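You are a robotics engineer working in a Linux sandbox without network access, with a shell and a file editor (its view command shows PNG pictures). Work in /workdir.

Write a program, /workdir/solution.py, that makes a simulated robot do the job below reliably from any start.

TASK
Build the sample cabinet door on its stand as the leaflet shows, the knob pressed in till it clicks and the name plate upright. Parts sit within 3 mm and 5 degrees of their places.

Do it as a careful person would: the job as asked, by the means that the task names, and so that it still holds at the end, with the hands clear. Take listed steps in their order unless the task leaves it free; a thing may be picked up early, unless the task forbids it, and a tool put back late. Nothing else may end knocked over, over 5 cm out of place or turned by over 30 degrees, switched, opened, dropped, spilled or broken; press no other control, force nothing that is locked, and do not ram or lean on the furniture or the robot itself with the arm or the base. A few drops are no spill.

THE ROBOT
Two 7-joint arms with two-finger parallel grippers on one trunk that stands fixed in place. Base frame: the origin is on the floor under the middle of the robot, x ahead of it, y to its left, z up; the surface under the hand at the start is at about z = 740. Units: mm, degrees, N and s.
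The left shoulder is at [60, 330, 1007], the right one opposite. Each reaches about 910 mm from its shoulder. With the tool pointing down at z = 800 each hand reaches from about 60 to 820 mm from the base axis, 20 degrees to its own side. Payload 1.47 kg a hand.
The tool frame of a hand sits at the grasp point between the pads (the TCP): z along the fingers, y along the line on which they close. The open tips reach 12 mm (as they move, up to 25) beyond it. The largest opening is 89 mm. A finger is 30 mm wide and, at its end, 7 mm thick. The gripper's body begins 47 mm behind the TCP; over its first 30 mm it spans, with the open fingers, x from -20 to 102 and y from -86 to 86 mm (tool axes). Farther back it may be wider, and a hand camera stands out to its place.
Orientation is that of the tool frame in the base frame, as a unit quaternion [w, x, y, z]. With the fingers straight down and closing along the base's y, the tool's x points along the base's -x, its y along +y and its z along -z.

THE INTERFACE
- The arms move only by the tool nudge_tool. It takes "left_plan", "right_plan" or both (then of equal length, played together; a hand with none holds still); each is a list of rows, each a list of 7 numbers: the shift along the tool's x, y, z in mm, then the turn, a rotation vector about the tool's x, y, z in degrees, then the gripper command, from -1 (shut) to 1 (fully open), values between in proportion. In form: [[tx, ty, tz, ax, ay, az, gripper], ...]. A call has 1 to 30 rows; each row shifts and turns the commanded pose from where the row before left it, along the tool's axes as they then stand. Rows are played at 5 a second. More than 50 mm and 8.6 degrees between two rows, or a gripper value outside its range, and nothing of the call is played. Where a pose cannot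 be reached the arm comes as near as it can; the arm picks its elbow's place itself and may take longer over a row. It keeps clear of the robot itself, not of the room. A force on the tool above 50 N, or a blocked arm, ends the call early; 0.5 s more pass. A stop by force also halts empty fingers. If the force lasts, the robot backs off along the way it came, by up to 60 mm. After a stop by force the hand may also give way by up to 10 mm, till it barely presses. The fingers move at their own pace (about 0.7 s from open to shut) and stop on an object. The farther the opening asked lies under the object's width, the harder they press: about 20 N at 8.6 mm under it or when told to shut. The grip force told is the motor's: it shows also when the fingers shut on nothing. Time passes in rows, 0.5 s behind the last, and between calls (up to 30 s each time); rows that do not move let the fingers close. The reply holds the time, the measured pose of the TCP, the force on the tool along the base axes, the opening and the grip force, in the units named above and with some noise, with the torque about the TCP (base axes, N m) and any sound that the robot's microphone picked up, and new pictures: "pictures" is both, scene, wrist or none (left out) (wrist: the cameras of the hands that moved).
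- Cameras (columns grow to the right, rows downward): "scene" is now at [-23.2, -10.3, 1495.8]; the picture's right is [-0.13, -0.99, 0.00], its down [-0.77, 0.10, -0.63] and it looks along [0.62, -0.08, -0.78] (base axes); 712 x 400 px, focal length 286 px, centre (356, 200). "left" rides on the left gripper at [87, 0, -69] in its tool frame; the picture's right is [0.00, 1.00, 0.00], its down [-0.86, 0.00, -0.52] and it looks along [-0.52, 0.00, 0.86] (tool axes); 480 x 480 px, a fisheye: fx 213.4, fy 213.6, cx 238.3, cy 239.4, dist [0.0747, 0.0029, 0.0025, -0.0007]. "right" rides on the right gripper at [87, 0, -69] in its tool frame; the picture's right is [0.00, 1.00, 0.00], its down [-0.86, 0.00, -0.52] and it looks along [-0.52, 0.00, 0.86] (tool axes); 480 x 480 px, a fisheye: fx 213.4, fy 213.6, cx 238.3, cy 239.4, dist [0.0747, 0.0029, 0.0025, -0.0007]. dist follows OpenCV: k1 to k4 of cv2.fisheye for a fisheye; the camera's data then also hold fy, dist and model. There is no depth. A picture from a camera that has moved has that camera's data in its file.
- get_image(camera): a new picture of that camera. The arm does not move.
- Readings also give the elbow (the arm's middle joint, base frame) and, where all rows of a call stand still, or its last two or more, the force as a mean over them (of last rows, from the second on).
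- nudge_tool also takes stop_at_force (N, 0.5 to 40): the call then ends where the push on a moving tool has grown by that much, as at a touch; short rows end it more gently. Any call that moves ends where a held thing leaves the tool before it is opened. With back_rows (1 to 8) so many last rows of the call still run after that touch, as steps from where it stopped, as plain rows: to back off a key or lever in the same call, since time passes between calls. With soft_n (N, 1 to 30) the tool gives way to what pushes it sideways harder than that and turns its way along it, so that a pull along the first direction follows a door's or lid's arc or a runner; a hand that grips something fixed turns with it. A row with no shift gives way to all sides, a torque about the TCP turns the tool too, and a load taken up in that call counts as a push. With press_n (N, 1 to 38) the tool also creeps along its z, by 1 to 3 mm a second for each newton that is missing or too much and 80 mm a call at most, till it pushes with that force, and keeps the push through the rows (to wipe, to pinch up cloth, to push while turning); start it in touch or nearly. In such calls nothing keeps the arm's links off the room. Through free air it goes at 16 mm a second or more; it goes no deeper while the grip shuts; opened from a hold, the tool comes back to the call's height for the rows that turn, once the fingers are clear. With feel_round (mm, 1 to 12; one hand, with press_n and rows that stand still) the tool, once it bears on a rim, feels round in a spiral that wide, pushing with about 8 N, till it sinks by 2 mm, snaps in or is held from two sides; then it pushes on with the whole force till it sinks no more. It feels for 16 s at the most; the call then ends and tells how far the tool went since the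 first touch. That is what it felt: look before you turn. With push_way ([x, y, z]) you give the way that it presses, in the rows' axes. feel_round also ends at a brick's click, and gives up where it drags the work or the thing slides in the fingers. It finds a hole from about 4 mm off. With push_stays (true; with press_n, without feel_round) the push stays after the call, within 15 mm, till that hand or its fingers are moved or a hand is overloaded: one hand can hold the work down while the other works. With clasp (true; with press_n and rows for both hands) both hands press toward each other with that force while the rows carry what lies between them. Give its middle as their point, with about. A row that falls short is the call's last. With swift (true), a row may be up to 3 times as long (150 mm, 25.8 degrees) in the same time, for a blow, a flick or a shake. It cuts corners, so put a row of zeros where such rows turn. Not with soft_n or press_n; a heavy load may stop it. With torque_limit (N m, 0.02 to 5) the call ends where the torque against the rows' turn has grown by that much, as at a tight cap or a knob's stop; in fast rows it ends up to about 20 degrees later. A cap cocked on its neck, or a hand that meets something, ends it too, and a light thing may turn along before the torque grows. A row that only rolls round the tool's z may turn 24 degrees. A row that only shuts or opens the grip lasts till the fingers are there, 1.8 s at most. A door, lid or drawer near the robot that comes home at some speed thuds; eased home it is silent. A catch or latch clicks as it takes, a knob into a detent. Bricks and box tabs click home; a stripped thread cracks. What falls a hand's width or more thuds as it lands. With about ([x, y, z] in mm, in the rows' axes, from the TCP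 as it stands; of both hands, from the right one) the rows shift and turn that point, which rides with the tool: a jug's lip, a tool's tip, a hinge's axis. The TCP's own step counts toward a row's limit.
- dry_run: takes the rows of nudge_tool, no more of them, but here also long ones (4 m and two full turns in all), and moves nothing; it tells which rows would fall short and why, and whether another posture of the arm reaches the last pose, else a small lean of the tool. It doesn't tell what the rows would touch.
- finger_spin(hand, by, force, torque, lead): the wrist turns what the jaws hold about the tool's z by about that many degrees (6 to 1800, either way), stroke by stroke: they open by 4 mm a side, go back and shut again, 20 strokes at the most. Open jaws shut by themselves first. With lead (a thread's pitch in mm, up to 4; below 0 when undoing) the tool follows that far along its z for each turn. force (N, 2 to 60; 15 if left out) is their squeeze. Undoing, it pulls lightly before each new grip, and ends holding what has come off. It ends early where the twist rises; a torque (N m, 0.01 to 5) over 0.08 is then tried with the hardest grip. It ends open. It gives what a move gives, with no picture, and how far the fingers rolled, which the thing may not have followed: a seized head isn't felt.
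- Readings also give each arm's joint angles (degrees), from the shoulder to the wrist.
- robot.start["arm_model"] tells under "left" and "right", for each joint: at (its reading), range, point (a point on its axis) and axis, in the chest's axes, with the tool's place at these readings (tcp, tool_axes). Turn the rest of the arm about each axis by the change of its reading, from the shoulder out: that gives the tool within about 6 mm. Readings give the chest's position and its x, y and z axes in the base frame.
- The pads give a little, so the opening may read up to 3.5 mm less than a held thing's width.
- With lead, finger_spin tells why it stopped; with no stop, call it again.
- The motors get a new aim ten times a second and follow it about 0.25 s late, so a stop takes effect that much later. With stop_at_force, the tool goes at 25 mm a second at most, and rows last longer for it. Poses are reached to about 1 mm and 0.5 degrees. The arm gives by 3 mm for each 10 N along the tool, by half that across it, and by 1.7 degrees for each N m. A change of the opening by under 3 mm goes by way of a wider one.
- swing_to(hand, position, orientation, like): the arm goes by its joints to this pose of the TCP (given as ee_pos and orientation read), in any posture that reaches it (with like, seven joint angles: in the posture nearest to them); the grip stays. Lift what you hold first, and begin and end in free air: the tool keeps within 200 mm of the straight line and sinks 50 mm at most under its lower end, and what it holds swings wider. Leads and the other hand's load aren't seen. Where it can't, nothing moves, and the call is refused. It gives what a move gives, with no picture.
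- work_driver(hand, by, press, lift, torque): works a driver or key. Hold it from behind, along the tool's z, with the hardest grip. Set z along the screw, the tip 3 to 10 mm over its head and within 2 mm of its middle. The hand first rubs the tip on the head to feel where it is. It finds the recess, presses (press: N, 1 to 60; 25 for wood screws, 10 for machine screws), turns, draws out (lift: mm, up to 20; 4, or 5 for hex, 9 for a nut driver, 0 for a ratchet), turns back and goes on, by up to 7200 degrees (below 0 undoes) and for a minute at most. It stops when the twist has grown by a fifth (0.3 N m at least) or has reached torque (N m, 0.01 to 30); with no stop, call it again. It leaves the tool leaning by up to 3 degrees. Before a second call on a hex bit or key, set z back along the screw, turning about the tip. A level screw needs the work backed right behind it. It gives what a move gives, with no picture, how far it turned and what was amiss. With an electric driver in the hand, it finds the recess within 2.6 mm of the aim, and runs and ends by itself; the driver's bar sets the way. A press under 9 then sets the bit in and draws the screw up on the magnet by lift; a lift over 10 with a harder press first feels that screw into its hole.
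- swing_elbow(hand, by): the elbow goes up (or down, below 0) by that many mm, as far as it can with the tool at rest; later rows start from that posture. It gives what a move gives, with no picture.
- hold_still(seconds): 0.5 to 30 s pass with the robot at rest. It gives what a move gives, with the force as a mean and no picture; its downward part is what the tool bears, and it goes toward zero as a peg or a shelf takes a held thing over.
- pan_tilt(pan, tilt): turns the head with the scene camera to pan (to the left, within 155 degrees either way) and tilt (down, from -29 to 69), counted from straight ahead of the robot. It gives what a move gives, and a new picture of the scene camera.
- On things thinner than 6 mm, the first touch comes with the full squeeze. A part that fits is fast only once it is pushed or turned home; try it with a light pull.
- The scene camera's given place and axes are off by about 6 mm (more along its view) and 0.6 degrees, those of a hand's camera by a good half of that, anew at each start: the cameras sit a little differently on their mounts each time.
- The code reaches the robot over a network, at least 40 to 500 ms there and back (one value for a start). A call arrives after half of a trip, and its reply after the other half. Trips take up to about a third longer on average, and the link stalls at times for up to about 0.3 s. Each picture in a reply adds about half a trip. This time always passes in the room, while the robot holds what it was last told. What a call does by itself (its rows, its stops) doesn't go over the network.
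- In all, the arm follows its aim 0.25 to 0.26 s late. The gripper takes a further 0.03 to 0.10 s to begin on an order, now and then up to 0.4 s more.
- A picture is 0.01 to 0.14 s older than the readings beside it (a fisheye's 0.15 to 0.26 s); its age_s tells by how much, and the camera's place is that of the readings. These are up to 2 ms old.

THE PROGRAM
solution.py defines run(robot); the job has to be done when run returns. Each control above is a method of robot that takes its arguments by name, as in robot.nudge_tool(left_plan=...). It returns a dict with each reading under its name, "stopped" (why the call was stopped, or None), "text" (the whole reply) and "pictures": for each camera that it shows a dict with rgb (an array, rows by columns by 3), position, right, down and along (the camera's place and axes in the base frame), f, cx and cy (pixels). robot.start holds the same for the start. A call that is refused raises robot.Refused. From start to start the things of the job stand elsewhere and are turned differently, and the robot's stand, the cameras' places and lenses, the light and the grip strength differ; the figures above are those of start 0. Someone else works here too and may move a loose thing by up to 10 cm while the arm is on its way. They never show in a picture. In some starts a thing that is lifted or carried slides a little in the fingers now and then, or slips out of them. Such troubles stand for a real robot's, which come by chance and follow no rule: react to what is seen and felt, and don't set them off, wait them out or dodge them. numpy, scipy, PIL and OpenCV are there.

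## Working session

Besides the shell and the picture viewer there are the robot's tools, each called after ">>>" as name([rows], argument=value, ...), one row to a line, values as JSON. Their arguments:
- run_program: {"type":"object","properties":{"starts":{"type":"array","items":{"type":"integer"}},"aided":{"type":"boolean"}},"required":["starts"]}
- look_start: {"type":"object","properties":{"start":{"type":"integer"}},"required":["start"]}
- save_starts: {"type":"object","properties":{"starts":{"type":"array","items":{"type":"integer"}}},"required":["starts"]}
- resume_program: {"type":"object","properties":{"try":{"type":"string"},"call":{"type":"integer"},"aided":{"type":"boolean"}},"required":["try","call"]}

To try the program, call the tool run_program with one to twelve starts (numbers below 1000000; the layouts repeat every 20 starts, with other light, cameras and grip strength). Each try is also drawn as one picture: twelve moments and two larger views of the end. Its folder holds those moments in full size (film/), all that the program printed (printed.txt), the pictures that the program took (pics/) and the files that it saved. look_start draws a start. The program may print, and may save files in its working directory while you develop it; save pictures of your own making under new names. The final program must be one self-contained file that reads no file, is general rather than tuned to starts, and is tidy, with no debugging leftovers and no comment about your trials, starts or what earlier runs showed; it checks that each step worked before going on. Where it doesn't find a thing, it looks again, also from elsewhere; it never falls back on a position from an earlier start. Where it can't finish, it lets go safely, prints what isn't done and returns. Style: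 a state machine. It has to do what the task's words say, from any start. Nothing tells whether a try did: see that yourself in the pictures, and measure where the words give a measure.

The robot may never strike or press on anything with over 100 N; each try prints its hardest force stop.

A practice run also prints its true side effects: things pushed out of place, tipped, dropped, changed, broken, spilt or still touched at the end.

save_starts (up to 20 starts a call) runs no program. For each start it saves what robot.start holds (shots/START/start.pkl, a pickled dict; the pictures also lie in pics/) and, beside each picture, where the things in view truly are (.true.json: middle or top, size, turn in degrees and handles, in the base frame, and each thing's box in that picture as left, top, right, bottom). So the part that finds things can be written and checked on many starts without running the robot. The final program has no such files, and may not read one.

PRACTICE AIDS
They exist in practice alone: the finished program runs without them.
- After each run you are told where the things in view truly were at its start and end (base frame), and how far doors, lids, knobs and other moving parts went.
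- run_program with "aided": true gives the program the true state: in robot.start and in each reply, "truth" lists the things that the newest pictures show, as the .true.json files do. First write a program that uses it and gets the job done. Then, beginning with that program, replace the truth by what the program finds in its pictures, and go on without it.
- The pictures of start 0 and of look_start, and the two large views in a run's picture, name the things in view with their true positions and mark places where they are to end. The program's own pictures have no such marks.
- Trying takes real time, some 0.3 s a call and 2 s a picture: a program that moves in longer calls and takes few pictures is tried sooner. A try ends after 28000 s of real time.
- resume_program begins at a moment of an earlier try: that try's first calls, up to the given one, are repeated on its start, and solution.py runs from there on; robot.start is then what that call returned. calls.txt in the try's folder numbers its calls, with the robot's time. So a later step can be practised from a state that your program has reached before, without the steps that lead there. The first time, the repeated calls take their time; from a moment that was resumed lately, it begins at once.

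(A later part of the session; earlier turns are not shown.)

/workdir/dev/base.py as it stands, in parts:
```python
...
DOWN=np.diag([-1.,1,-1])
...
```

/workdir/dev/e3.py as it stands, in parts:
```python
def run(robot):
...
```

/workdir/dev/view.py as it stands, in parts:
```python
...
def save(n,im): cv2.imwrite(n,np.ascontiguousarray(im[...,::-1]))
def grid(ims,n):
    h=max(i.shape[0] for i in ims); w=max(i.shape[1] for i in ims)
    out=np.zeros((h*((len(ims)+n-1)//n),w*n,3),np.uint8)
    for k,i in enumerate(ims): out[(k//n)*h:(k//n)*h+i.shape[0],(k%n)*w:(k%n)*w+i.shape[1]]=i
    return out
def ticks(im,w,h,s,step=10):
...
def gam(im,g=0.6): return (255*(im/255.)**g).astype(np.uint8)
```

View /workdir/pics/a.png

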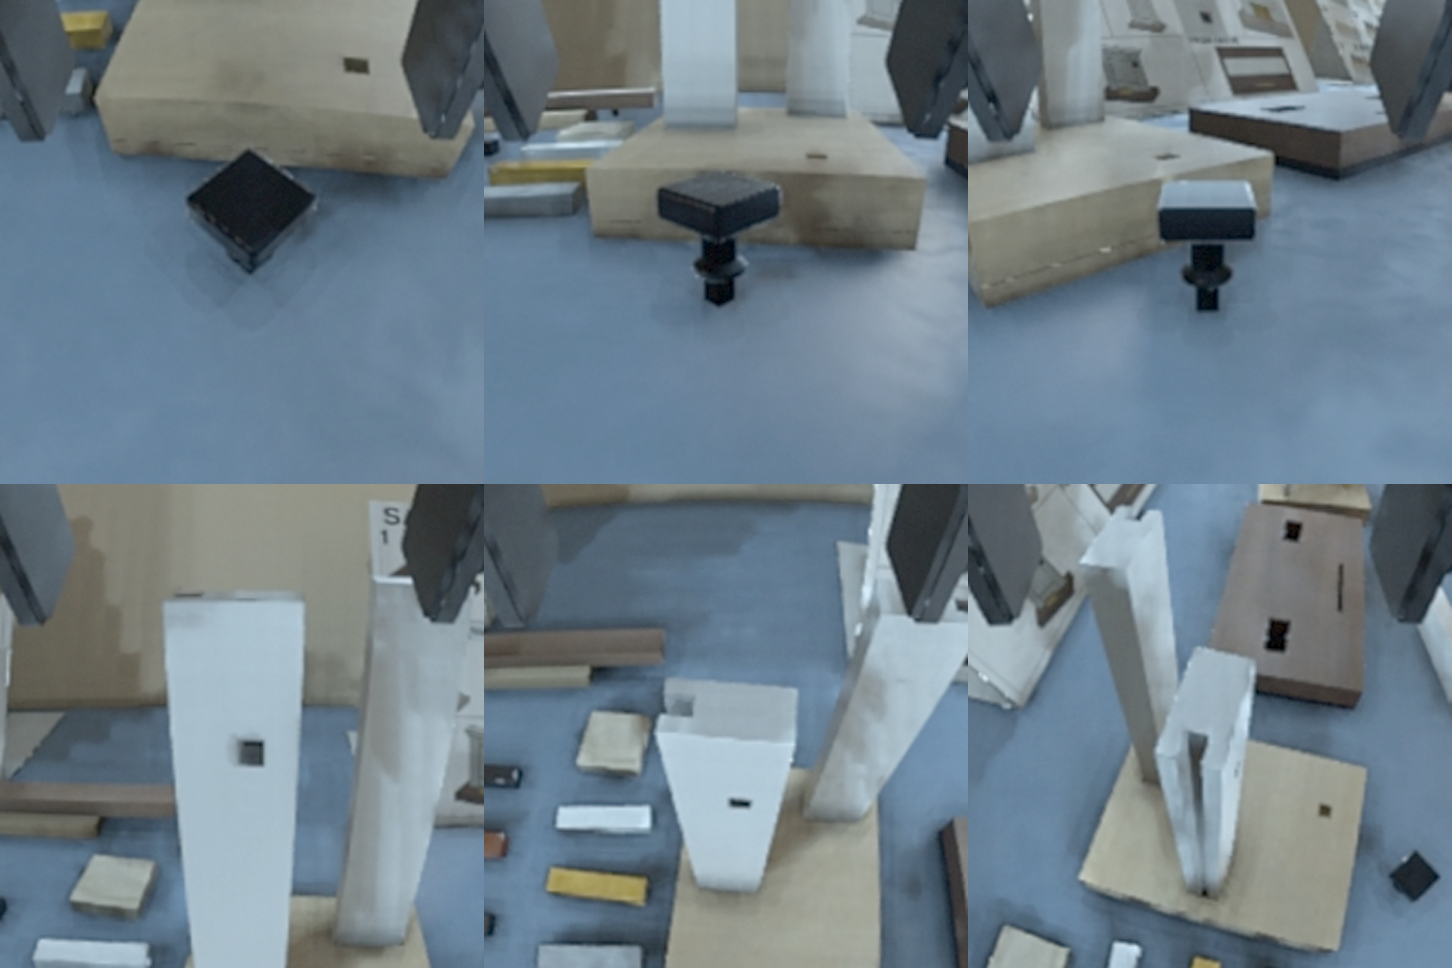

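View /workdir/pics/b.png

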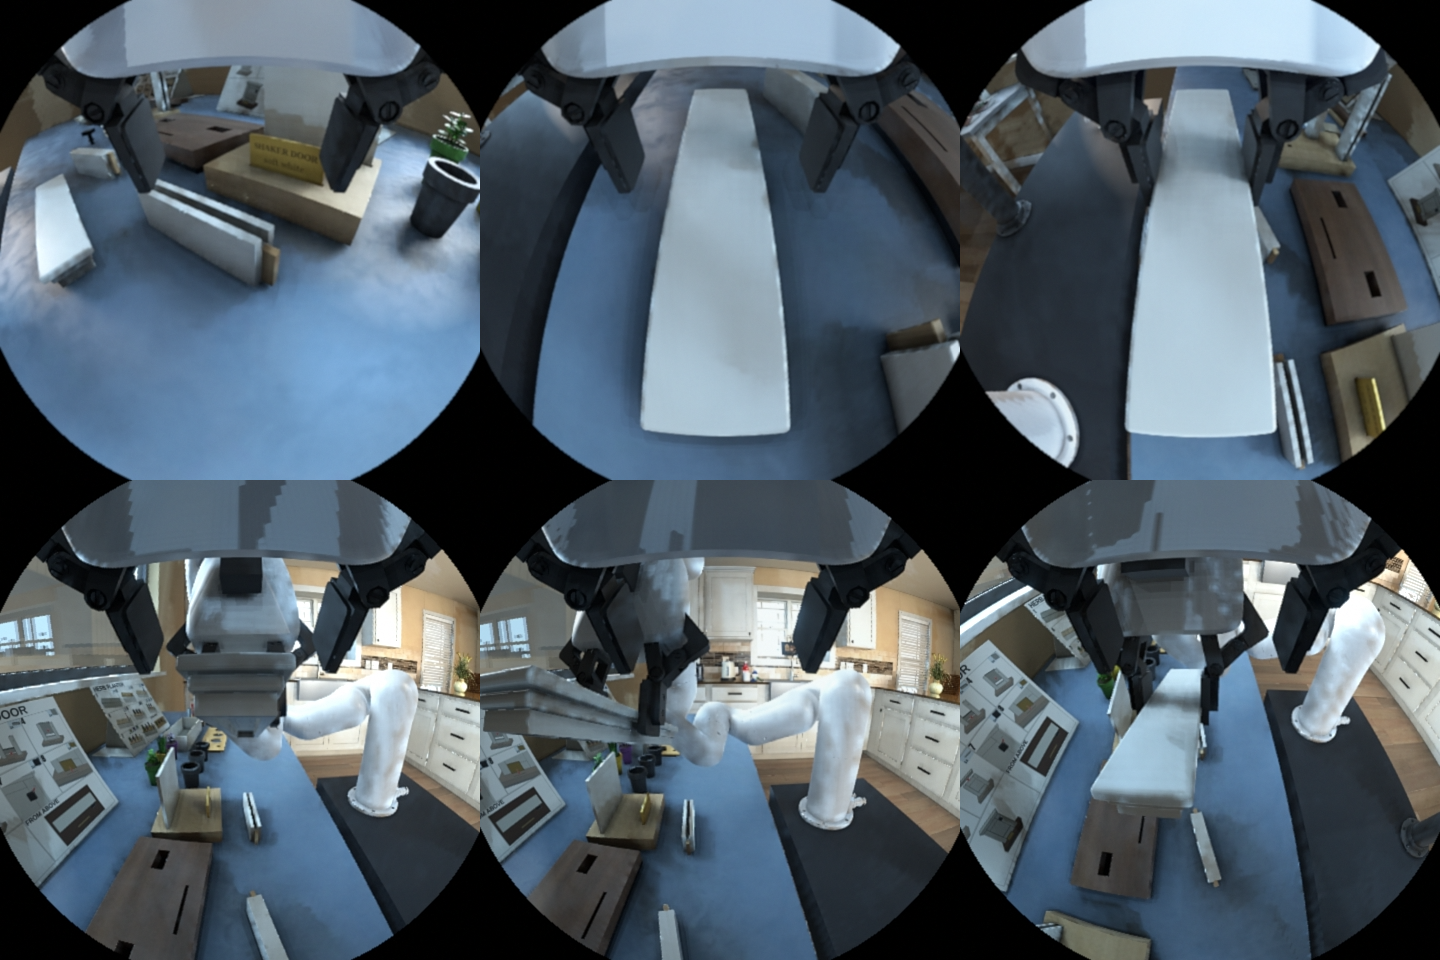

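```bash
cd /workdir
cat > dev/geo.py <<'E'
# ---------------------------------------------------------------- geometry

X, Y, Z = np.eye(3)


def vec(*a):
    return np.array(a, float)


def unit(v):
    return v / (np.linalg.norm(v, axis=-1, keepdims=True) + 1e-12)


def rot(axis, deg=1.0):
    """Matrix of the rotation vector axis * deg, in degrees."""
    return cv2.Rodrigues(np.radians(np.asarray(axis, float) * deg))[0]


def rotvec(R):
    return Rotation.from_matrix(R).as_rotvec(degrees=True)


def pose(p=(0, 0, 0), R=None):
    T = np.eye(4)
    T[:3, 3] = p
    if R is not None:
        T[:3, :3] = R
    return T


def inv(T):
    return pose(-T[:3, :3].T @ T[:3, 3], T[:3, :3].T)


def apply(T, P):
    return P @ T[:3, :3].T + T[:3, 3]


def shifted(T, d):
    return pose(T[:3, 3] + d, T[:3, :3])


def flat_pose(x, y, z, yaw):
    return pose((x, y, z), rot(Z, yaw))


def yaw_of(T):
    return np.degrees(np.arctan2(T[1, 0], T[0, 0]))


def gap(A, B):
    """Distance (mm) and angle (degrees) between two poses."""
    c = (np.trace(A[:3, :3].T @ B[:3, :3]) - 1) / 2
    return np.linalg.norm(A[:3, 3] - B[:3, 3]), np.degrees(np.arccos(np.clip(c, -1, 1)))


def blend(A, B, t):
    turn = rotvec(A[:3, :3].T @ B[:3, :3])
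    return pose(A[:3, 3] + t * (B[:3, 3] - A[:3, 3]), A[:3, :3] @ rot(turn, t))


def tool_pose(p, z, x):
    """Tool frame at p with the fingers along z and the camera's side toward x."""
    z = unit(np.asarray(z, float))
    x = unit(x - z * (x @ z))
    return pose(p, np.column_stack([x, np.cross(z, x), z]))


def box(x0, x1, y0, y1, z0, z1):
    return np.array([[x0, y0, z0], [x1, y1, z1]], float)


def centred(sx, sy, z0, z1):
    return box(-sx / 2, sx / 2, -sy / 2, sy / 2, z0, z1)


def corners(b):
    return np.array([[b[i, 0], b[j, 1], b[k, 2]] for i in (0, 1) for j in (0, 1) for k in (0, 1)])


def box_distance(P, b):
    """Signed distance of points from a box."""
    d = np.abs(P - (b[0] + b[1]) / 2) - (b[1] - b[0]) / 2
    return np.linalg.norm(np.maximum(d, 0), axis=-1) + np.minimum(d.max(-1), 0)


def ray_entry(origin, D, b):
    """Where the rays origin + t * D enter a box (t), inf for those that miss it."""
    D = np.where(np.abs(D) < 1e-9, 1e-9, D)
    t0, t1 = (b[0] - origin) / D, (b[1] - origin) / D
    near, far = np.minimum(t0, t1).max(-1), np.maximum(t0, t1).min(-1)
    return np.where((near < far) & (far > 0), near, np.inf)
E
cat > dev/head.py <<'E'
import itertools

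import cv2
import numpy as np
from scipy import ndimage
from scipy.spatial import cKDTree
from scipy.spatial.transform import Rotation
E
cat > dev/t1.py <<'E'
import sys,glob; sys.path.insert(0,'dev')
from view import *
S=pickle.load(open(glob.glob('runs/005*/shots.pkl')[0],'rb'))
ims=[gam(cv2.resize(s[2]['pictures'][s[1]]['rgb'][240:420,40:440],None,fx=2,fy=2,interpolation=cv2.INTER_CUBIC),0.45) for s in S]
save('pics/a.png',grid([ims[i] for i in (0,1,2,4)],2))
E
python3 dev/t1.py
```

```text
(no output)
```

View /workdir/pics/a.png

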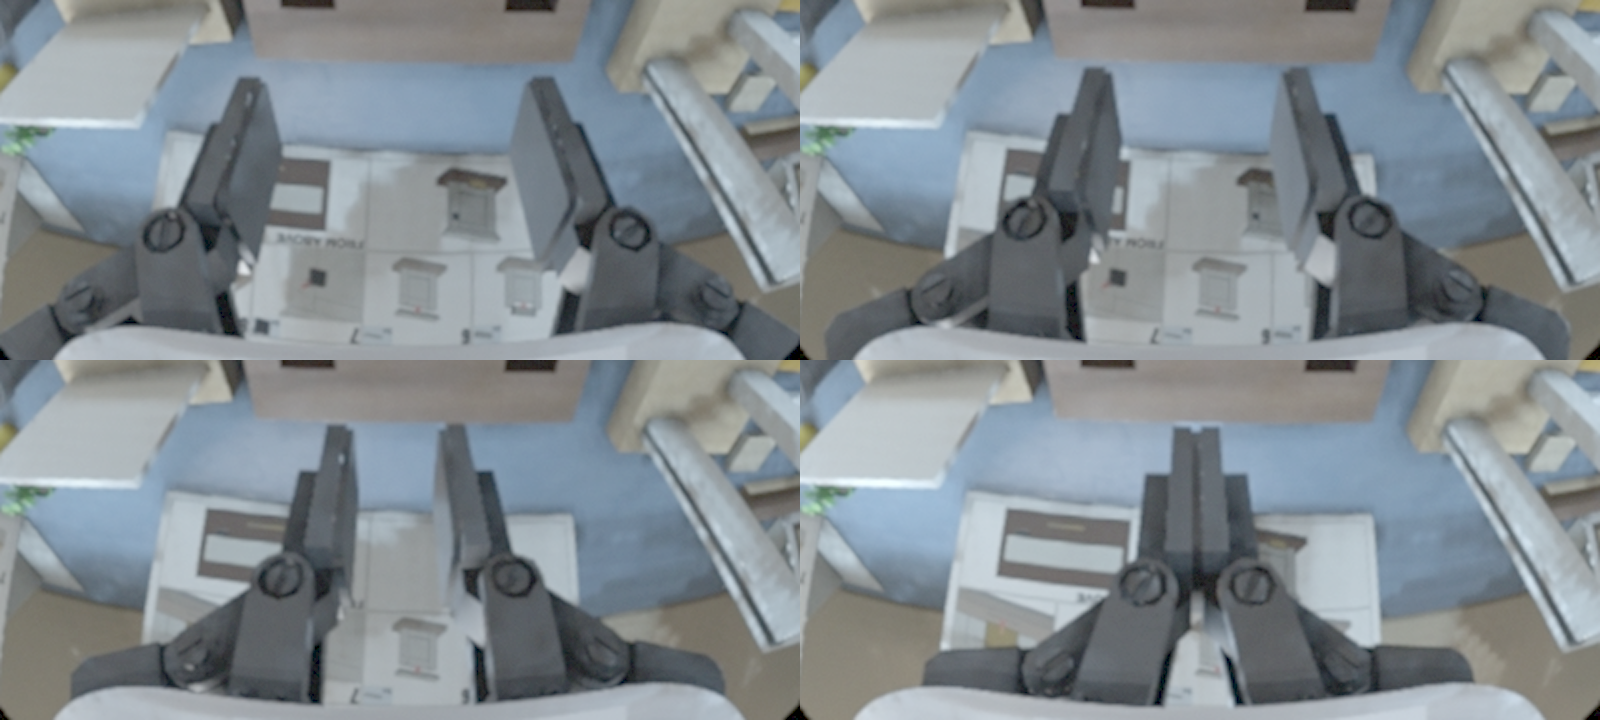

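```bash
cd /workdir && cat > dev/shapes.py <<'E'
# ---------------------------------------------------------------- the kit

TABLE = 740.0


def outline(b, z):
    """The four edges of a box at height z."""
    c = [(b[0, 0], b[0, 1], z), (b[1, 0], b[0, 1], z), (b[1, 0], b[1, 1], z), (b[0, 0], b[1, 1], z)]
    return [(c[i], c[(i + 1) % 4]) for i in range(4)]


def posts(b):
    """The four upright edges of a box."""
    return [(a, (a[0], a[1], b[1, 2])) for a, _ in outline(b, b[0, 2])]


def wire(b):
    return outline(b, b[0, 2]) + outline(b, b[1, 2]) + posts(b)


class Shape:
    """A thing's solid boxes and the edges that show in a picture, in its own frame."""

    def __init__(self, name, boxes, lines, step=3.0):
        self.name, self.boxes = name, boxes
        points, ways = [], []
        for a, b in np.array(lines, float):
            length = np.linalg.norm(b - a)
            n = max(2, int(length / step))
            inset = min(0.3, 1.5 / length)
            points.append(a + np.linspace(inset, 1 - inset, n)[:, None] * (b - a))
            ways.append(np.tile((b - a) / length, (n, 1)))
        self.points, self.ways = np.vstack(points), np.vstack(ways)
        self.corners = np.vstack([corners(b) for b in boxes])
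        self.bounds = np.array([self.corners.min(0), self.corners.max(0)])


def stand_shape():
    b = centred(240, 130, 0, 32)
    lines = outline(b, 32)
    return Shape('stand', [b], lines)


STAND = stand_shape()


def tip_reach(opening):
    """How far the finger tips reach beyond the TCP."""
    return np.sqrt(55.0 ** 2 - (opening / 2 - 8.9) ** 2) - 30.0


def finger_boxes(opening):
    """Pads, ribs and links of both fingers, in the tool frame."""
    w, t = opening / 2, tip_reach(opening)
    one = [box(-15, 15, w, w + 7, t - 38, t), box(-8, 8, w, w + 15, t - 38, t - 14),
           box(-20, 20, w + 1, w + 23, t - 52, t - 33), box(-20, 20, w * 0.7, w + 42, -60, t - 46)]
    return one + [np.sort(b * (1, -1, 1), axis=0) for b in one]
E
cat > dev/vision.py <<'E'
# ---------------------------------------------------------------- pictures and edge fitting

class Body:
    """A shape at a pose: in the base frame, or in the tool frame of the hand that holds it."""

    def __init__(self, shape, T, hand=None):
        self.shape, self.T, self.hand = shape, T, hand
        self.support, self.seen = 0.0, 0

    def placed(self, tools):
        return tools[self.hand] @ self.T if self.hand else self.T


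class View:
    """One picture, its lens and where camera and hands were."""

    def __init__(self, name, data, mount, tools, openings):
        self.name, self.mount, self.tools, self.openings = name, mount, tools, openings
        self.image = data['rgb'].astype(np.float32)
        self.given = pose(data['position'], np.column_stack([data['right'], data['down'], data['along']]))
        self.focal = vec(data['f'], data.get('fy', data['f']))
        self.centre = vec(data['cx'], data['cy'])
        self.dist = data.get('dist')

    @property
    def T(self):
        return self.given @ pose(self.mount[:3], rot(self.mount[3:]))

    def pixel(self, C):
        """Pixels of points given in the camera's frame."""
        if self.dist is None:
            return self.centre + self.focal * C[..., :2] / np.maximum(C[..., 2:], 1.0)
        r = np.hypot(C[..., 0], C[..., 1]) + 1e-9
        a = np.arctan2(r, C[..., 2])
        k, s = self.dist, a * a
        scale = a * (1 + s * (k[0] + s * (k[1] + s * (k[2] + s * k[3])))) / r
        return self.centre + self.focal * C[..., :2] * scale[..., None]

    def project(self, P):
        return self.pixel(apply(inv(self.T), P))

    def inside(self, uv):
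        h, w = self.image.shape[:2]
        ok = (uv > 3).all(-1) & (uv[..., 0] < w - 4) & (uv[..., 1] < h - 4)
        if self.dist is not None:
            ok &= (np.linalg.norm(uv - self.centre, axis=-1) < 258) & (uv[..., 1] < 362)
        return ok

    def sample(self, uv, image=None):
        image = self.image if image is None else image
        grid = uv.reshape(-1, uv.shape[-2], 2).astype(np.float32)
        out = cv2.remap(image, grid, None, cv2.INTER_LINEAR, borderMode=cv2.BORDER_REPLICATE)
        return out.reshape(uv.shape[:-1] + image.shape[2:])

    def visible(self, P, bodies):
        """Which points are in the picture and hidden neither by these bodies nor by the hands."""
        eye = self.T[:3, 3]
        ok = self.inside(self.project(P))
        solids = [(b.placed(self.tools), b.shape.boxes, -0.15) for b in bodies]
        for hand, T in self.tools.items():
            solids.append((T, finger_boxes(self.openings[hand]) + ([] if hand == self.name else HAND_BOXES), 1.5))
        for T, boxes, grow in solids:
            back = inv(T)
            origin = apply(back, eye)
            D = apply(back, P[ok]) - origin
            clear = np.ones(len(D), bool)
            for b in boxes:
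                clear &= ray_entry(origin, D, b + [[-grow], [grow]]) >= 1
            ok[ok] = clear
        return ok


HAND_BOXES = [box(-22, 22, -45, 45, -80, -47), box(-40, 40, -62, 62, -160, -77), box(20, 102, -25, 25, -110, -47),
              box(-48, 48, -48, 48, -290, -160)]


class Track:
    """The edges found in one view near those of one body."""

    KEPT = 3

    def __init__(self, view, body, others, reach):
        self.view, self.body = view, body
        shape, T = body.shape, body.placed(view.tools)
        P = apply(T, shape.points)
        uv = view.project(P)
        way = view.project(P + shape.ways @ T[:3, :3].T) - uv
        size = np.linalg.norm(way, axis=1)
        ok = view.visible(P, [body] + [b for b in others if b is not body]) & (size > 0.12)
        self.points, uv, way = shape.points[ok], uv[ok], unit(way[ok])
        self.weight = np.minimum(size[ok], 1.0)
        self.normal = np.column_stack([-way[:, 1], way[:, 0]])
        if not ok.any():
            return
        steps = np.arange(-reach - 1.5, reach + 1.51, 0.5)
        line = uv[:, None] + steps[:, None] * self.normal[:, None]
        profile = np.mean([view.sample(line + s * way[:, None]) for s in (-1.5, -0.5, 0.5, 1.5)], axis=0)
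        slope = np.linalg.norm(profile[:, 3:] - profile[:, :-3], axis=2)
        level = np.linalg.norm(profile[:, 3:] + profile[:, :-3], axis=2) / 2
        steps = (steps[3:] + steps[:-3]) / 2
        a, b, c = slope[:, :-2], slope[:, 1:-1], slope[:, 2:]
        contrast = np.where((b > a) & (b >= c), b / (level[:, 1:-1] + 40), 0)
        place = steps[1:-1] + 0.25 * (a - c) / np.minimum(a - 2 * b + c, -1e-6)
        best = np.argsort(-contrast, axis=1)[:, :self.KEPT]
        contrast = np.take_along_axis(contrast, best, 1)
        self.strength = np.clip((contrast - 0.025) / 0.1, 0, 1) * np.sqrt(contrast / (contrast[:, :1] + 1e-6))
        self.found = np.take_along_axis(place, best, 1) + (uv * self.normal).sum(1)[:, None]

    def linearise(self, scale):
        """Misses (px), weights, and their slopes by the body's and the camera's six motions."""
        view = self.view
        M = inv(view.T) @ self.body.placed(view.tools)
        C = apply(M, self.points)
        at = (view.pixel(C) * self.normal).sum(1)
        slope = np.column_stack([((view.pixel(C + 0.1 * e) * self.normal).sum(1) - at) * 10 for e in (X, Y, Z)])
        misses = self.found - at[:, None]
        weights = self.strength / (1 + (misses / scale) ** 2) ** 2
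        pick = weights.argmax(1)[:, None]
        own = slope @ M[:3, :3]
        by_body = np.hstack([own, np.radians(np.cross(self.points, own))])
        by_camera = -np.hstack([slope, np.radians(np.cross(C, slope))])
        miss, weight = np.take_along_axis(misses, pick, 1)[:, 0], np.take_along_axis(weights, pick, 1)[:, 0]
        return miss, weight * self.weight, by_body, by_camera


def fit(jobs, others=(), reaches=(6, 3, 2), mounts=()):
    """Moves bodies (and camera mounts) till their edges lie on those in the pictures.

    jobs: (body, views, motions); motions is a 6 x n matrix whose columns are the likely
    moves of the body in its own frame. Sets each body's support, seen and spread.
    """
    mount_moves = np.diag([3.0, 3.0, 4.0, 0.4, 0.4, 0.4])
    edges = np.cumsum([0] + [m.shape[1] for _, _, m in jobs] + [6] * len(mounts))
    spans = [slice(a, b) for a, b in zip(edges, edges[1:])]
    total = np.zeros(edges[-1])
    for k, mount in enumerate(mounts):
        total[spans[len(jobs) + k]] = mount / np.diag(mount_moves)
    others = list(others) + [b for b, _, _ in jobs if b not in others]
    for reach in reaches:
        tracks = [(k, Track(v, b, others, reach)) for k, (b, views, _) in enumerate(jobs) for v in views]
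        tracks = [(k, t) for k, t in tracks if len(t.points)]
        for scale in (reach * 0.7, reach * 0.5, reach * 0.4, reach * 0.4):
            H, g = np.eye(len(total)), -total.copy()
            for k, track in tracks:
                miss, weight, by_body, by_camera = track.linearise(scale)
                J = np.zeros((len(miss), len(total)))
                J[:, spans[k]] = by_body @ jobs[k][2]
                for n, mount in enumerate(mounts):
                    if mount is track.view.mount:
                        J[:, spans[len(jobs) + n]] = by_camera @ mount_moves
                weight = weight / scale ** 2
                H += J.T @ (J * weight[:, None])
                g += J.T @ (weight * miss)
            step = np.linalg.solve(H, g)
            total += step
            for (body, _, motions), span in zip(jobs, spans):
                move = motions @ step[span]
                body.T = body.T @ pose(move[:3], rot(move[3:]))
            for mount, span in zip(mounts, spans[len(jobs):]):
                mount += mount_moves @ step[span]
    covariance = np.linalg.inv(H)
    for k, (body, _, motions) in enumerate(jobs):
        mine = [t for n, t in tracks if n == k]
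        body.seen = sum(t.weight.sum() for t in mine)
        body.support = sum(t.linearise(1.5)[1].sum() for t in mine) / max(body.seen, 1e-6)
        body.spread = motions @ covariance[spans[k], spans[k]] @ motions.T


def moves(shift, turn):
    """Motions of a body: so many mm along and degrees about each of its own axes."""
    sizes = np.concatenate([np.broadcast_to(shift, 3), np.broadcast_to(turn, 3)]).astype(float)
    return np.diag(sizes)[:, sizes > 0]


def table_moves(T, shift=10.0, turn=5.0):
    """Motions of a body that rests on something level."""
    back, none = T[:3, :3].T, np.zeros(3)
    return np.column_stack([np.r_[back @ X * shift, none], np.r_[back @ Y * shift, none], np.r_[none, back @ Z * turn]])
E
cat > dev/dv.py <<'E'
import sys,glob,pickle,os
sys.path.insert(0,'/workdir/dev')
for _f in ['head','geo','shapes','vision']+[f for f in ('kin','world','find') if os.path.exists('/workdir/dev/%s.py'%f)]:
    exec(compile(open('/workdir/dev/%s.py'%_f).read(),_f+'.py','exec'))
from view import save,grid,ticks,gam
np.set_printoptions(precision=2,suppress=True,linewidth=160)
def qR(q): return Rotation.from_quat([*q[1:],q[0]]).as_matrix()
def load(run):
    S=pickle.load(open(glob.glob('/workdir/runs/%03d_*/shots.pkl'%run)[0],'rb'))
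    mounts={k:np.zeros(6) for k in ('left','right','scene')}
    V=[]
    for t,h,d in S:
        v=View(h,d['pictures'][h],mounts[h],{k:pose(d[k+'_ee_pos'],qR(d[k+'_orientation'])) for k in ('left','right')},{k:d[k+'_opening'] for k in ('left','right')})
        v.tag=t; v.truth=d.get('truth'); v.raw=d; V.append(v)
    return V,mounts
def rect(v,o,u,w_,W,H,s,g=0.6):
    U,Vv=np.meshgrid((np.arange(int(W*s))+.5)/s-W/2,(np.arange(int(H*s))+.5)/s-H/2)
    P=np.array(o,float)+U[...,None]*np.array(u,float)+Vv[...,None]*np.array(w_,float)
    m=v.project(P).astype(np.float32)
    return ticks(gam(np.clip(cv2.remap(v.image,m,None,cv2.INTER_CUBIC),0,255),g),W,H,s,5 if W<=100 else 10)
def overlay(v,bodies,s=2,crop=None,g=0.7):
    im=gam(np.clip(cv2.resize(v.image,None,fx=s,fy=s,interpolation=cv2.INTER_CUBIC),0,255),g); allp=[]
    for b in bodies:
        P=apply(b.placed(v.tools),b.shape.points); ok=v.visible(P,bodies)
        uv=(v.project(P[ok])+0.5)*s-0.5; allp.append(uv)
        for p in uv: cv2.circle(im,(int(round(p[0]*16)),int(round(p[1]*16))),12,(255,0,0),-1,cv2.LINE_AA,4)
    if crop:
        c=np.vstack(allp).mean(0).astype(int) if len(np.vstack(allp)) else np.array(im.shape[1::-1])//2
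        x0=int(np.clip(c[0]-crop//2,0,im.shape[1]-crop)); y0=int(np.clip(c[1]-crop//2,0,im.shape[0]-crop)); im=im[y0:y0+crop,x0:x0+crop]
    return im
E
cat > dev/t1.py <<'E'
from dv import *
for run,T0,idx in ((4,flat_pose(517,-122,740,97),[0,4,5,6,7,8,9]),(6,flat_pose(498,-82,740,-91),[6,7,8,9,10,11])):
    V,m=load(run)
    b=Body(STAND,T0.copy()); vs=[V[i] for i in idx]
    fit([(b,vs,table_moves(b.T))],reaches=(10,6,4,2,2),mounts=[m['right']])
    print(b.T[:3,3],yaw_of(b.T),m['right'],b.support,b.seen,np.sqrt(np.diag(b.spread)))
    for v in vs:
        c=Body(STAND,b.T.copy()); fit([(c,[v],moves(3,1))],reaches=(2,2)); print('   ',v.tag,(inv(b.T)@c.T)[:3,3],rotvec((inv(b.T)@c.T)[:3,:3]),round(c.support,2),int(c.seen))
E
cd dev; python3 t1.py
```

```text
[ 518.02 -118.85  740.  ] 97.50005628391223 [ 0.47  3.51 -4.01 -0.53  0.13  0.05] 0.7161871631255312 606.7015219278866 [2.85 0.71 0.   0.   0.   0.04]
    leaf [-0.15 -0.07  0.05] [-0.03  0.06 -0.05] 0.9 93
    leaf [-0.25 -0.02  0.18] [-0.07  0.04  0.02] 0.97 84
    leaf [ 0.05 -0.12  0.02] [ 0.01 -0.02 -0.04] 0.95 62
    stand [0.02 0.14 0.32] [ 0.06 -0.19 -0.03] 0.9 211
    rail [-0.19  0.26 -0.7 ] [-0.12 -0.3  -0.22] 0.42 55
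    rail [-1.57  0.39 -0.8 ] [-0.21 -0.18  0.06] 0.29 67
    crown [ 0.1   0.19 -0.37] [-0.06 -0.11 -0.07] 0.29 37
[498.54 -80.75 740.  ] -91.22481625275591 [-0.13 -3.99  5.56 -0.18  0.41 -0.  ] 0.8148068750035465 686.1213565015889 [0.1  0.11 0.   0.   0.   0.06]
    rail [-0.37 -0.66  0.38] [ 0.07 -0.07  0.23] 0.77 49
    rail [ 0.71  0.21 -0.48] [-0.05 -0.28 -0.19] 0.9 54
    stand [-0.12  0.01  0.1 ] [-0.   -0.13 -0.03] 0.78 215
    stand [-0.02 -0.04  0.03] [0.15 0.05 0.06] 0.85 211
    crown0 [-0.   -0.06 -0.15] [ 0.02  0.12 -0.05] 0.99 16
    crown1 [ 0.31 -0.27  0.4 ] [-0.22 -0.06 -0.23] 0.82 140
```

```bash
cd /workdir/dev && cat > t1.py <<'E'
from dv import *
V,m=load(6)
b=Body(STAND,flat_pose(498,-82,740,-91)); vs=[V[i] for i in [6,7,8,9,10,11]]
fit([(b,vs,table_moves(b.T))],reaches=(10,6,4,2,2),mounts=[m['right']])
R=b.T[:3,:3]
ims=[]
for v in (V[8],V[9]):
    for c in ((-76,10,32),(76,10,32)): ims.append(rect(v,apply(b.T,vec(*c)),R[:,0],-R[:,1],50,30,7))
ims2=[rect(v,apply(b.T,vec(0,-42,32)),R[:,0],-R[:,1],100,20,7) for v in (V[8],V[9])]
hb=centred(130,170,0,30); HOLD=Shape('h',[hb],outline(hb,30))
sb=centred(38,19,0,212); ST=Shape('s',[sb],outline(sb,212)+posts(box(-19,19,-9.5,9.5,30,212)))
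h=Body(HOLD,flat_pose(523,163,740,-96)); d=Body(ST,flat_pose(532,195,748,-96)); p=Body(ST,flat_pose(578,124,748,-96))
vs=V[:6]
fit([(x,vs,table_moves(x.T)) for x in (h,d,p)]+[(Body(STAND,b.T.copy()),vs,table_moves(b.T))],reaches=(10,6,4,2,2),mounts=[m['left']])
print(m['left'])
for x in (h,d,p): print(x.T[:3,3],yaw_of(x.T),x.support,(inv(h.T)@x.T)[:3,3])
R=d.T[:3,:3]
ims3=[rect(V[3],apply(d.T,vec(0,-9.5,182)),R[:,0],-Z,50,70,7,1),rect(V[5],apply(d.T,vec(0,0,212)),R[:,0],-R[:,1],50,30,7,1.5)]
# knob
kb=centred(26,26,28,37); K=Shape('k',[kb],outline(kb,37)+posts(kb),1.5); k=Body(K,flat_pose(397,183,740,136))
fit([(k,V[:3],moves((3,3,1),(0,0,5)))],reaches=(6,4,2,2)); print(k.T[:3,3],yaw_of(k.T),k.support)
for v in V[1:3]:
    ims3.append(rect(v,k.T[:3,3]+Z*20,-v.T[:3,0],-Z,50,50,7,0.5))
save('../pics/a.png',np.vstack([grid(ims,4),grid(ims2,2),grid(ims3,4)]))
E
python3 t1.py
```

```text
[-1.77 -5.27  1.04  0.02  0.04  0.18]
[522.35 163.38 740.  ] -95.62629024097308 0.8279479437187843 [0. 0. 0.]
[530.78 195.53 748.  ] -95.87370021529797 0.848554214724282 [-32.82   5.24   8.  ]
[577.25 124.6  748.  ] -95.55671627570547 0.729505672210363 [33.21 58.44  8.  ]
[397.08 182.12 740.04] 136.47817421321787 0.5400834281226026
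```

View /workdir/pics/a.png

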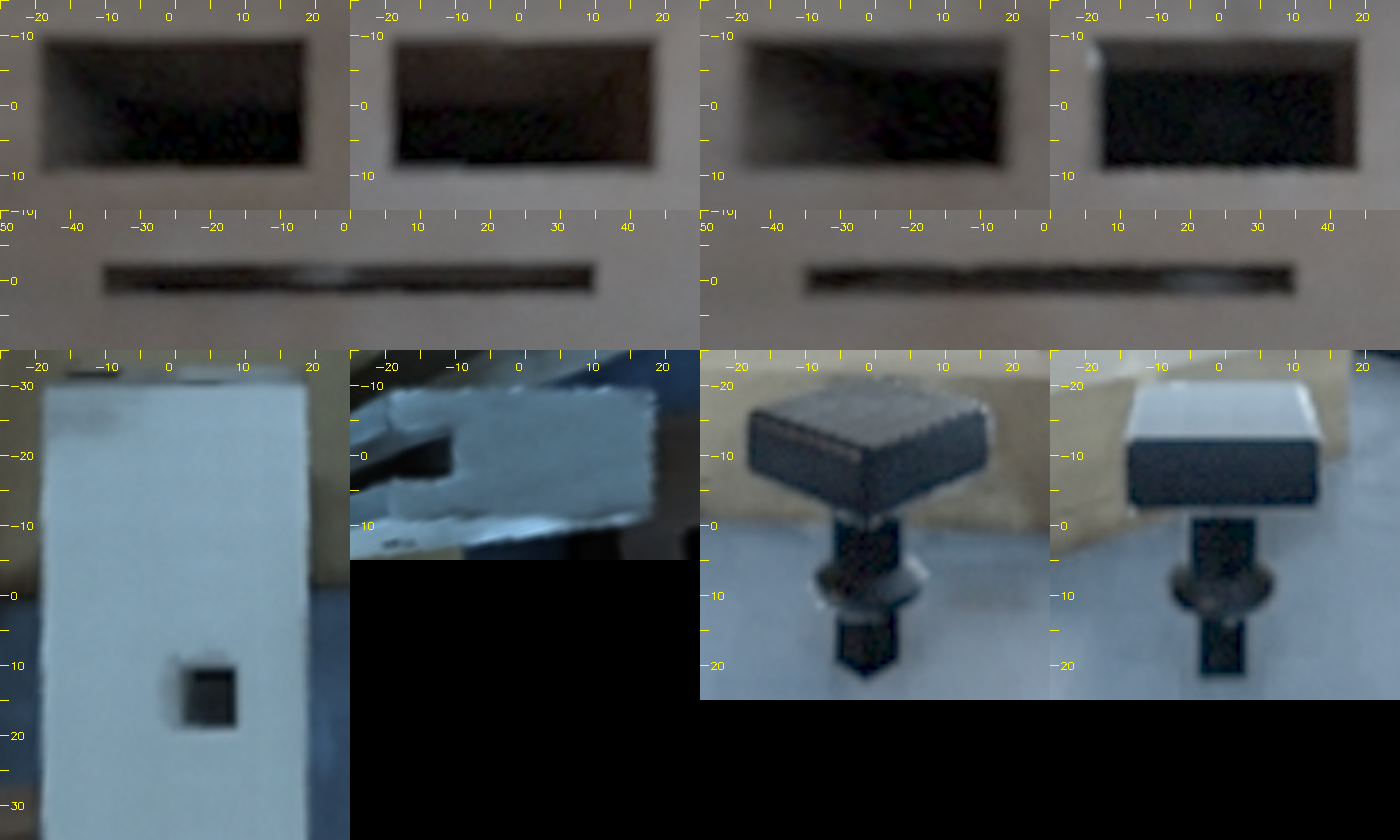

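```bash
cd /workdir
cat > dev/kin.py <<'E'
# ---------------------------------------------------------------- arm kinematics

def spins(axis, deg):
    """Rotation matrices about one axis (or one axis each) for an array of angles."""
    return Rotation.from_rotvec(np.radians(deg)[:, None] * axis).as_matrix()


def turned(R, v):
    return (R @ v[..., None])[..., 0]


def angle_about(axis, u, v):
    """The turn about axis that takes u toward v."""
    dot = lambda a, b: (a * b).sum(-1)
    return np.degrees(np.arctan2(dot(axis, np.cross(u, v)), dot(u, v) - dot(axis, u) * dot(axis, v)))


def back(R):
    return np.swapaxes(R, -1, -2)


class Chain:
    """One arm's joints; lists the postures that reach a pose, by stepping through the last joint."""

    def __init__(self, model, chest):
        self.limits = np.array(model['range'], float)
        M, points, axes = chest, [], []
        for at, point, axis in zip(model['at'], np.array(model['point']), unit(np.array(model['axis']))):
            points.append(apply(M, point))
            axes.append(M[:3, :3] @ axis)
            R = rot(axis, -at)
            M = M @ pose(point - R @ point, R)
        self.points, self.axes = np.array(points), np.array(axes)
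        self.tool = M @ pose(model['tcp'], np.array(model['tool_axes']).T)
        self.side = np.sign(self.points[0, 1])

    def forward(self, q):
        """Tool pose, elbow and wrist at these joint angles."""
        M, places = np.eye(4), []
        for angle, point, axis in zip(q, self.points, self.axes):
            places.append(apply(M, point))
            R = rot(axis, angle)
            M = M @ pose(point - R @ point, R)
        return M @ self.tool, places[3], places[4]

    def postures(self, T):
        """Joint angles, elbows, wrists and costs of the postures that reach T."""
        a, (shoulder, elbow, wrist, flange) = self.axes, self.points[[0, 3, 4, 6]]
        G = T @ inv(self.tool)
        q7 = np.arange(-170.0, 171.0, 2.5)
        R7 = spins(a[6], -q7)
        W = apply(G, turned(R7, wrist - flange) + flange)
        upper, fore = elbow - shoulder, wrist - elbow
        lu, lf = np.linalg.norm(upper), np.linalg.norm(fore)
        reach = np.linalg.norm(W - shoulder, axis=1)
        ok = (reach < lu + lf - 4) & (reach > 150)
        if not ok.any():
            return np.zeros((0, 7)), np.zeros((0, 3)), np.zeros((0, 3)), np.zeros(0)
        q7, Rw, W, reach = q7[ok], G[:3, :3] @ R7[ok], W[ok], reach[ok]
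        bend = np.degrees(np.arccos((reach ** 2 - lu ** 2 - lf ** 2) / (2 * lu * lf)))
        q4 = (angle_about(a[3], fore, upper) + bend + 90) % 360 - 90
        R4 = spins(a[3], q4)
        have, want = unit(upper + turned(R4, fore)), unit(W - shoulder)
        pivot = unit(np.cross(have, want))
        Ra = spins(pivot, angle_about(pivot, have, want))
        roll, pitch = turned(Ra @ R4, a[4]), turned(Rw, a[5])
        C = (roll * want).sum(1) * (pitch * want).sum(1)
        A, B = (roll * pitch).sum(1) - C, (np.cross(want, roll) * pitch).sum(1)
        ratio = -C / (np.hypot(A, B) + 1e-9)
        found = []
        for way in (1, -1):
            Rs = spins(want, np.degrees(np.arctan2(B, A) + way * np.arccos(np.clip(ratio, -1, 1)))) @ Ra
            M = back(Rs @ R4) @ Rw
            q5, q6 = angle_about(a[4], a[5], turned(M, a[5])), angle_about(a[5], turned(back(M), a[4]), a[4])
            lean = turned(Rs, a[2])
            for flip in (1, -1):
                q2 = flip * np.degrees(np.arccos(np.clip(lean @ a[2], -1, 1)))
                R2 = spins(a[1], q2)
                q1 = angle_about(a[0], turned(R2, a[2]), lean)
                q3 = angle_about(a[2], a[1], turned(back(spins(a[0], q1) @ R2) @ Rs, a[1]))
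                rows = np.column_stack([q1, q2, q3, q4, q5, q6, q7, shoulder + turned(Rs, upper), W, reach])
                found.append(rows[np.abs(ratio) < 1])
        found = np.vstack(found)
        room = np.minimum(found[:, :7] - self.limits[:, 0], self.limits[:, 1] - found[:, :7])
        ok = (room.min(1) > 5) & (found[:, 9] > shoulder[2] - 60)
        found, room = found[ok], room[ok]
        q, E = found[:, :7], found[:, 7:10]
        cost = (np.maximum(0, 1 - room / 35) ** 2).sum(1) * 3
        cost += ((shoulder[2] + lu - E[:, 2]) / 150) ** 2 + (np.maximum(0, 330 - self.side * E[:, 1]) / 200) ** 2
        cost += (np.maximum(0, found[:, 13] - 600) / 30) ** 2 + (q[:, 4] / 90) ** 2 + (np.abs(q[:, 2]) > 120) * 2.0
        return q, E, found[:, 10:13], cost
E
cat > dev/t1.py <<'E'
from dv import *
import time
for s in (0,9):
    d=pickle.load(open(f'../shots/{s}/start.pkl','rb'))
    for h in ('left','right'):
        c=Chain(d['arm_model'][h],pose(d['chest position'],np.array(d['chest axes']).T))
        T=pose(d[h+'_ee_pos'],qR(d[h+'_orientation']))
        print(gap(c.forward(d[h+'_joint angles'])[0],T))
        t=time.time(); q,E,W,cost=c.postures(T); t=time.time()-t
        i=cost.argmin(); print(len(q),t,q[i],cost[i],d[h+'_joint angles'],max(gap(c.forward(x)[0],T)[0] for x in q))
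DOWN=np.diag([-1.,1,-1])
for p in ([500,-100,960],[300,-100,780],[600,100,1000],[250,-50,770]):
    for yaw in (0,-90,180,90):
        q,E,W,cost=c.postures(pose(p,rot(Z,yaw)@DOWN))
        if len(q): i=cost.argmin(); print(p,yaw,q[i].round(),E[i].round(),cost[i].round(2))
        else: print(p,yaw,None)
E
cd dev; python3 t1.py
```

```text
(np.float64(0.24032539215930235), np.float64(0.04334945044101678))
120 0.00673222541809082 [  87.37  -19.94  -53.27  117.2   -16.39   75.62 -140.  ] 0.03908264609931823 [40.2, -11.3, -13.0, 117.7, -2.6, 73.3, -151.8] 0.09174766445536618
(np.float64(0.43977644480691636), np.float64(0.1371568649073747))
145 0.005171537399291992 [  58.83  -34.68  -21.83  119.43  -12.23   93.2  -140.  ] 0.05581044916996501 [66.4, -36.5, -26.3, 119.2, -15.4, 94.3, -136.4] 0.1740824552831607
(np.float64(0.8288048339449754), np.float64(0.1494553900664897))
110 0.005911588668823242 [  45.87  -12.04   -6.32  115.66   -1.36   76.32 -140.  ] 0.00022968739983405626 [33.5, -11.9, 4.7, 115.6, 1.0, 76.3, -142.0] 0.12908332375281958
(np.float64(0.31640725484905835), np.float64(0.05766466114609526))
121 0.006178617477416992 [-83.12 -25.99  59.93 114.43  22.64  80.12 150.  ] 0.6303592224185333 [-58.7, -15.3, 42.6, 115.2, 10.6, 76.4, 160.3] 0.09788462642169946
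[500, -100, 960] 0 [ -35.   13.   67.  111.  -13.   64. -142.] [ 158. -340. 1288.] 0.05
[500, -100, 960] -90 [-18.   8.  47. 111.  -7.  63. -58.] [ 144. -316. 1292.] 0.02
[500, -100, 960] 180 [-18.   8.  47. 111.  -7.  63.  32.] [ 144. -316. 1292.] 0.02
[500, -100, 960] 90 [-18.   8.  47. 111.  -7.  63. 122.] [ 144. -316. 1292.] 0.02
[300, -100, 780] 0 [  97.   -5.  -55.  157.   -9.   26. -130.] [ 102. -318. 1301.] 0.31
[300, -100, 780] -90 [ 97.  -5. -55. 157.  -9.  26. -40.] [ 102. -318. 1301.] 0.31
[300, -100, 780] 180 [ 98.  -5. -55. 157.  -9.  26.  50.] [ 102. -318. 1301.] 0.31
[300, -100, 780] 90 [ 97.  -5. -55. 157.  -9.  26. 140.] [ 102. -318. 1301.] 0.31
[600, 100, 1000] 0 None
[600, 100, 1000] -90 None
[600, 100, 1000] 180 None
[600, 100, 1000] 90 None
[250, -50, 770] 0 [ -31.    7.   84.  156.  -16.   25. -112.] [ 121. -306. 1297.] 0.28
[250, -50, 770] -90 [-31.   7.  84. 156. -16.  25. -22.] [ 121. -306. 1297.] 0.28
[250, -50, 770] 180 [-31.   7.  84. 156. -16.  25.  68.] [ 121. -306. 1297.] 0.28
[250, -50, 770] 90 [139.   3. -82. 156.   8.  24. 140.] [  75. -275. 1299.] 0.33
```

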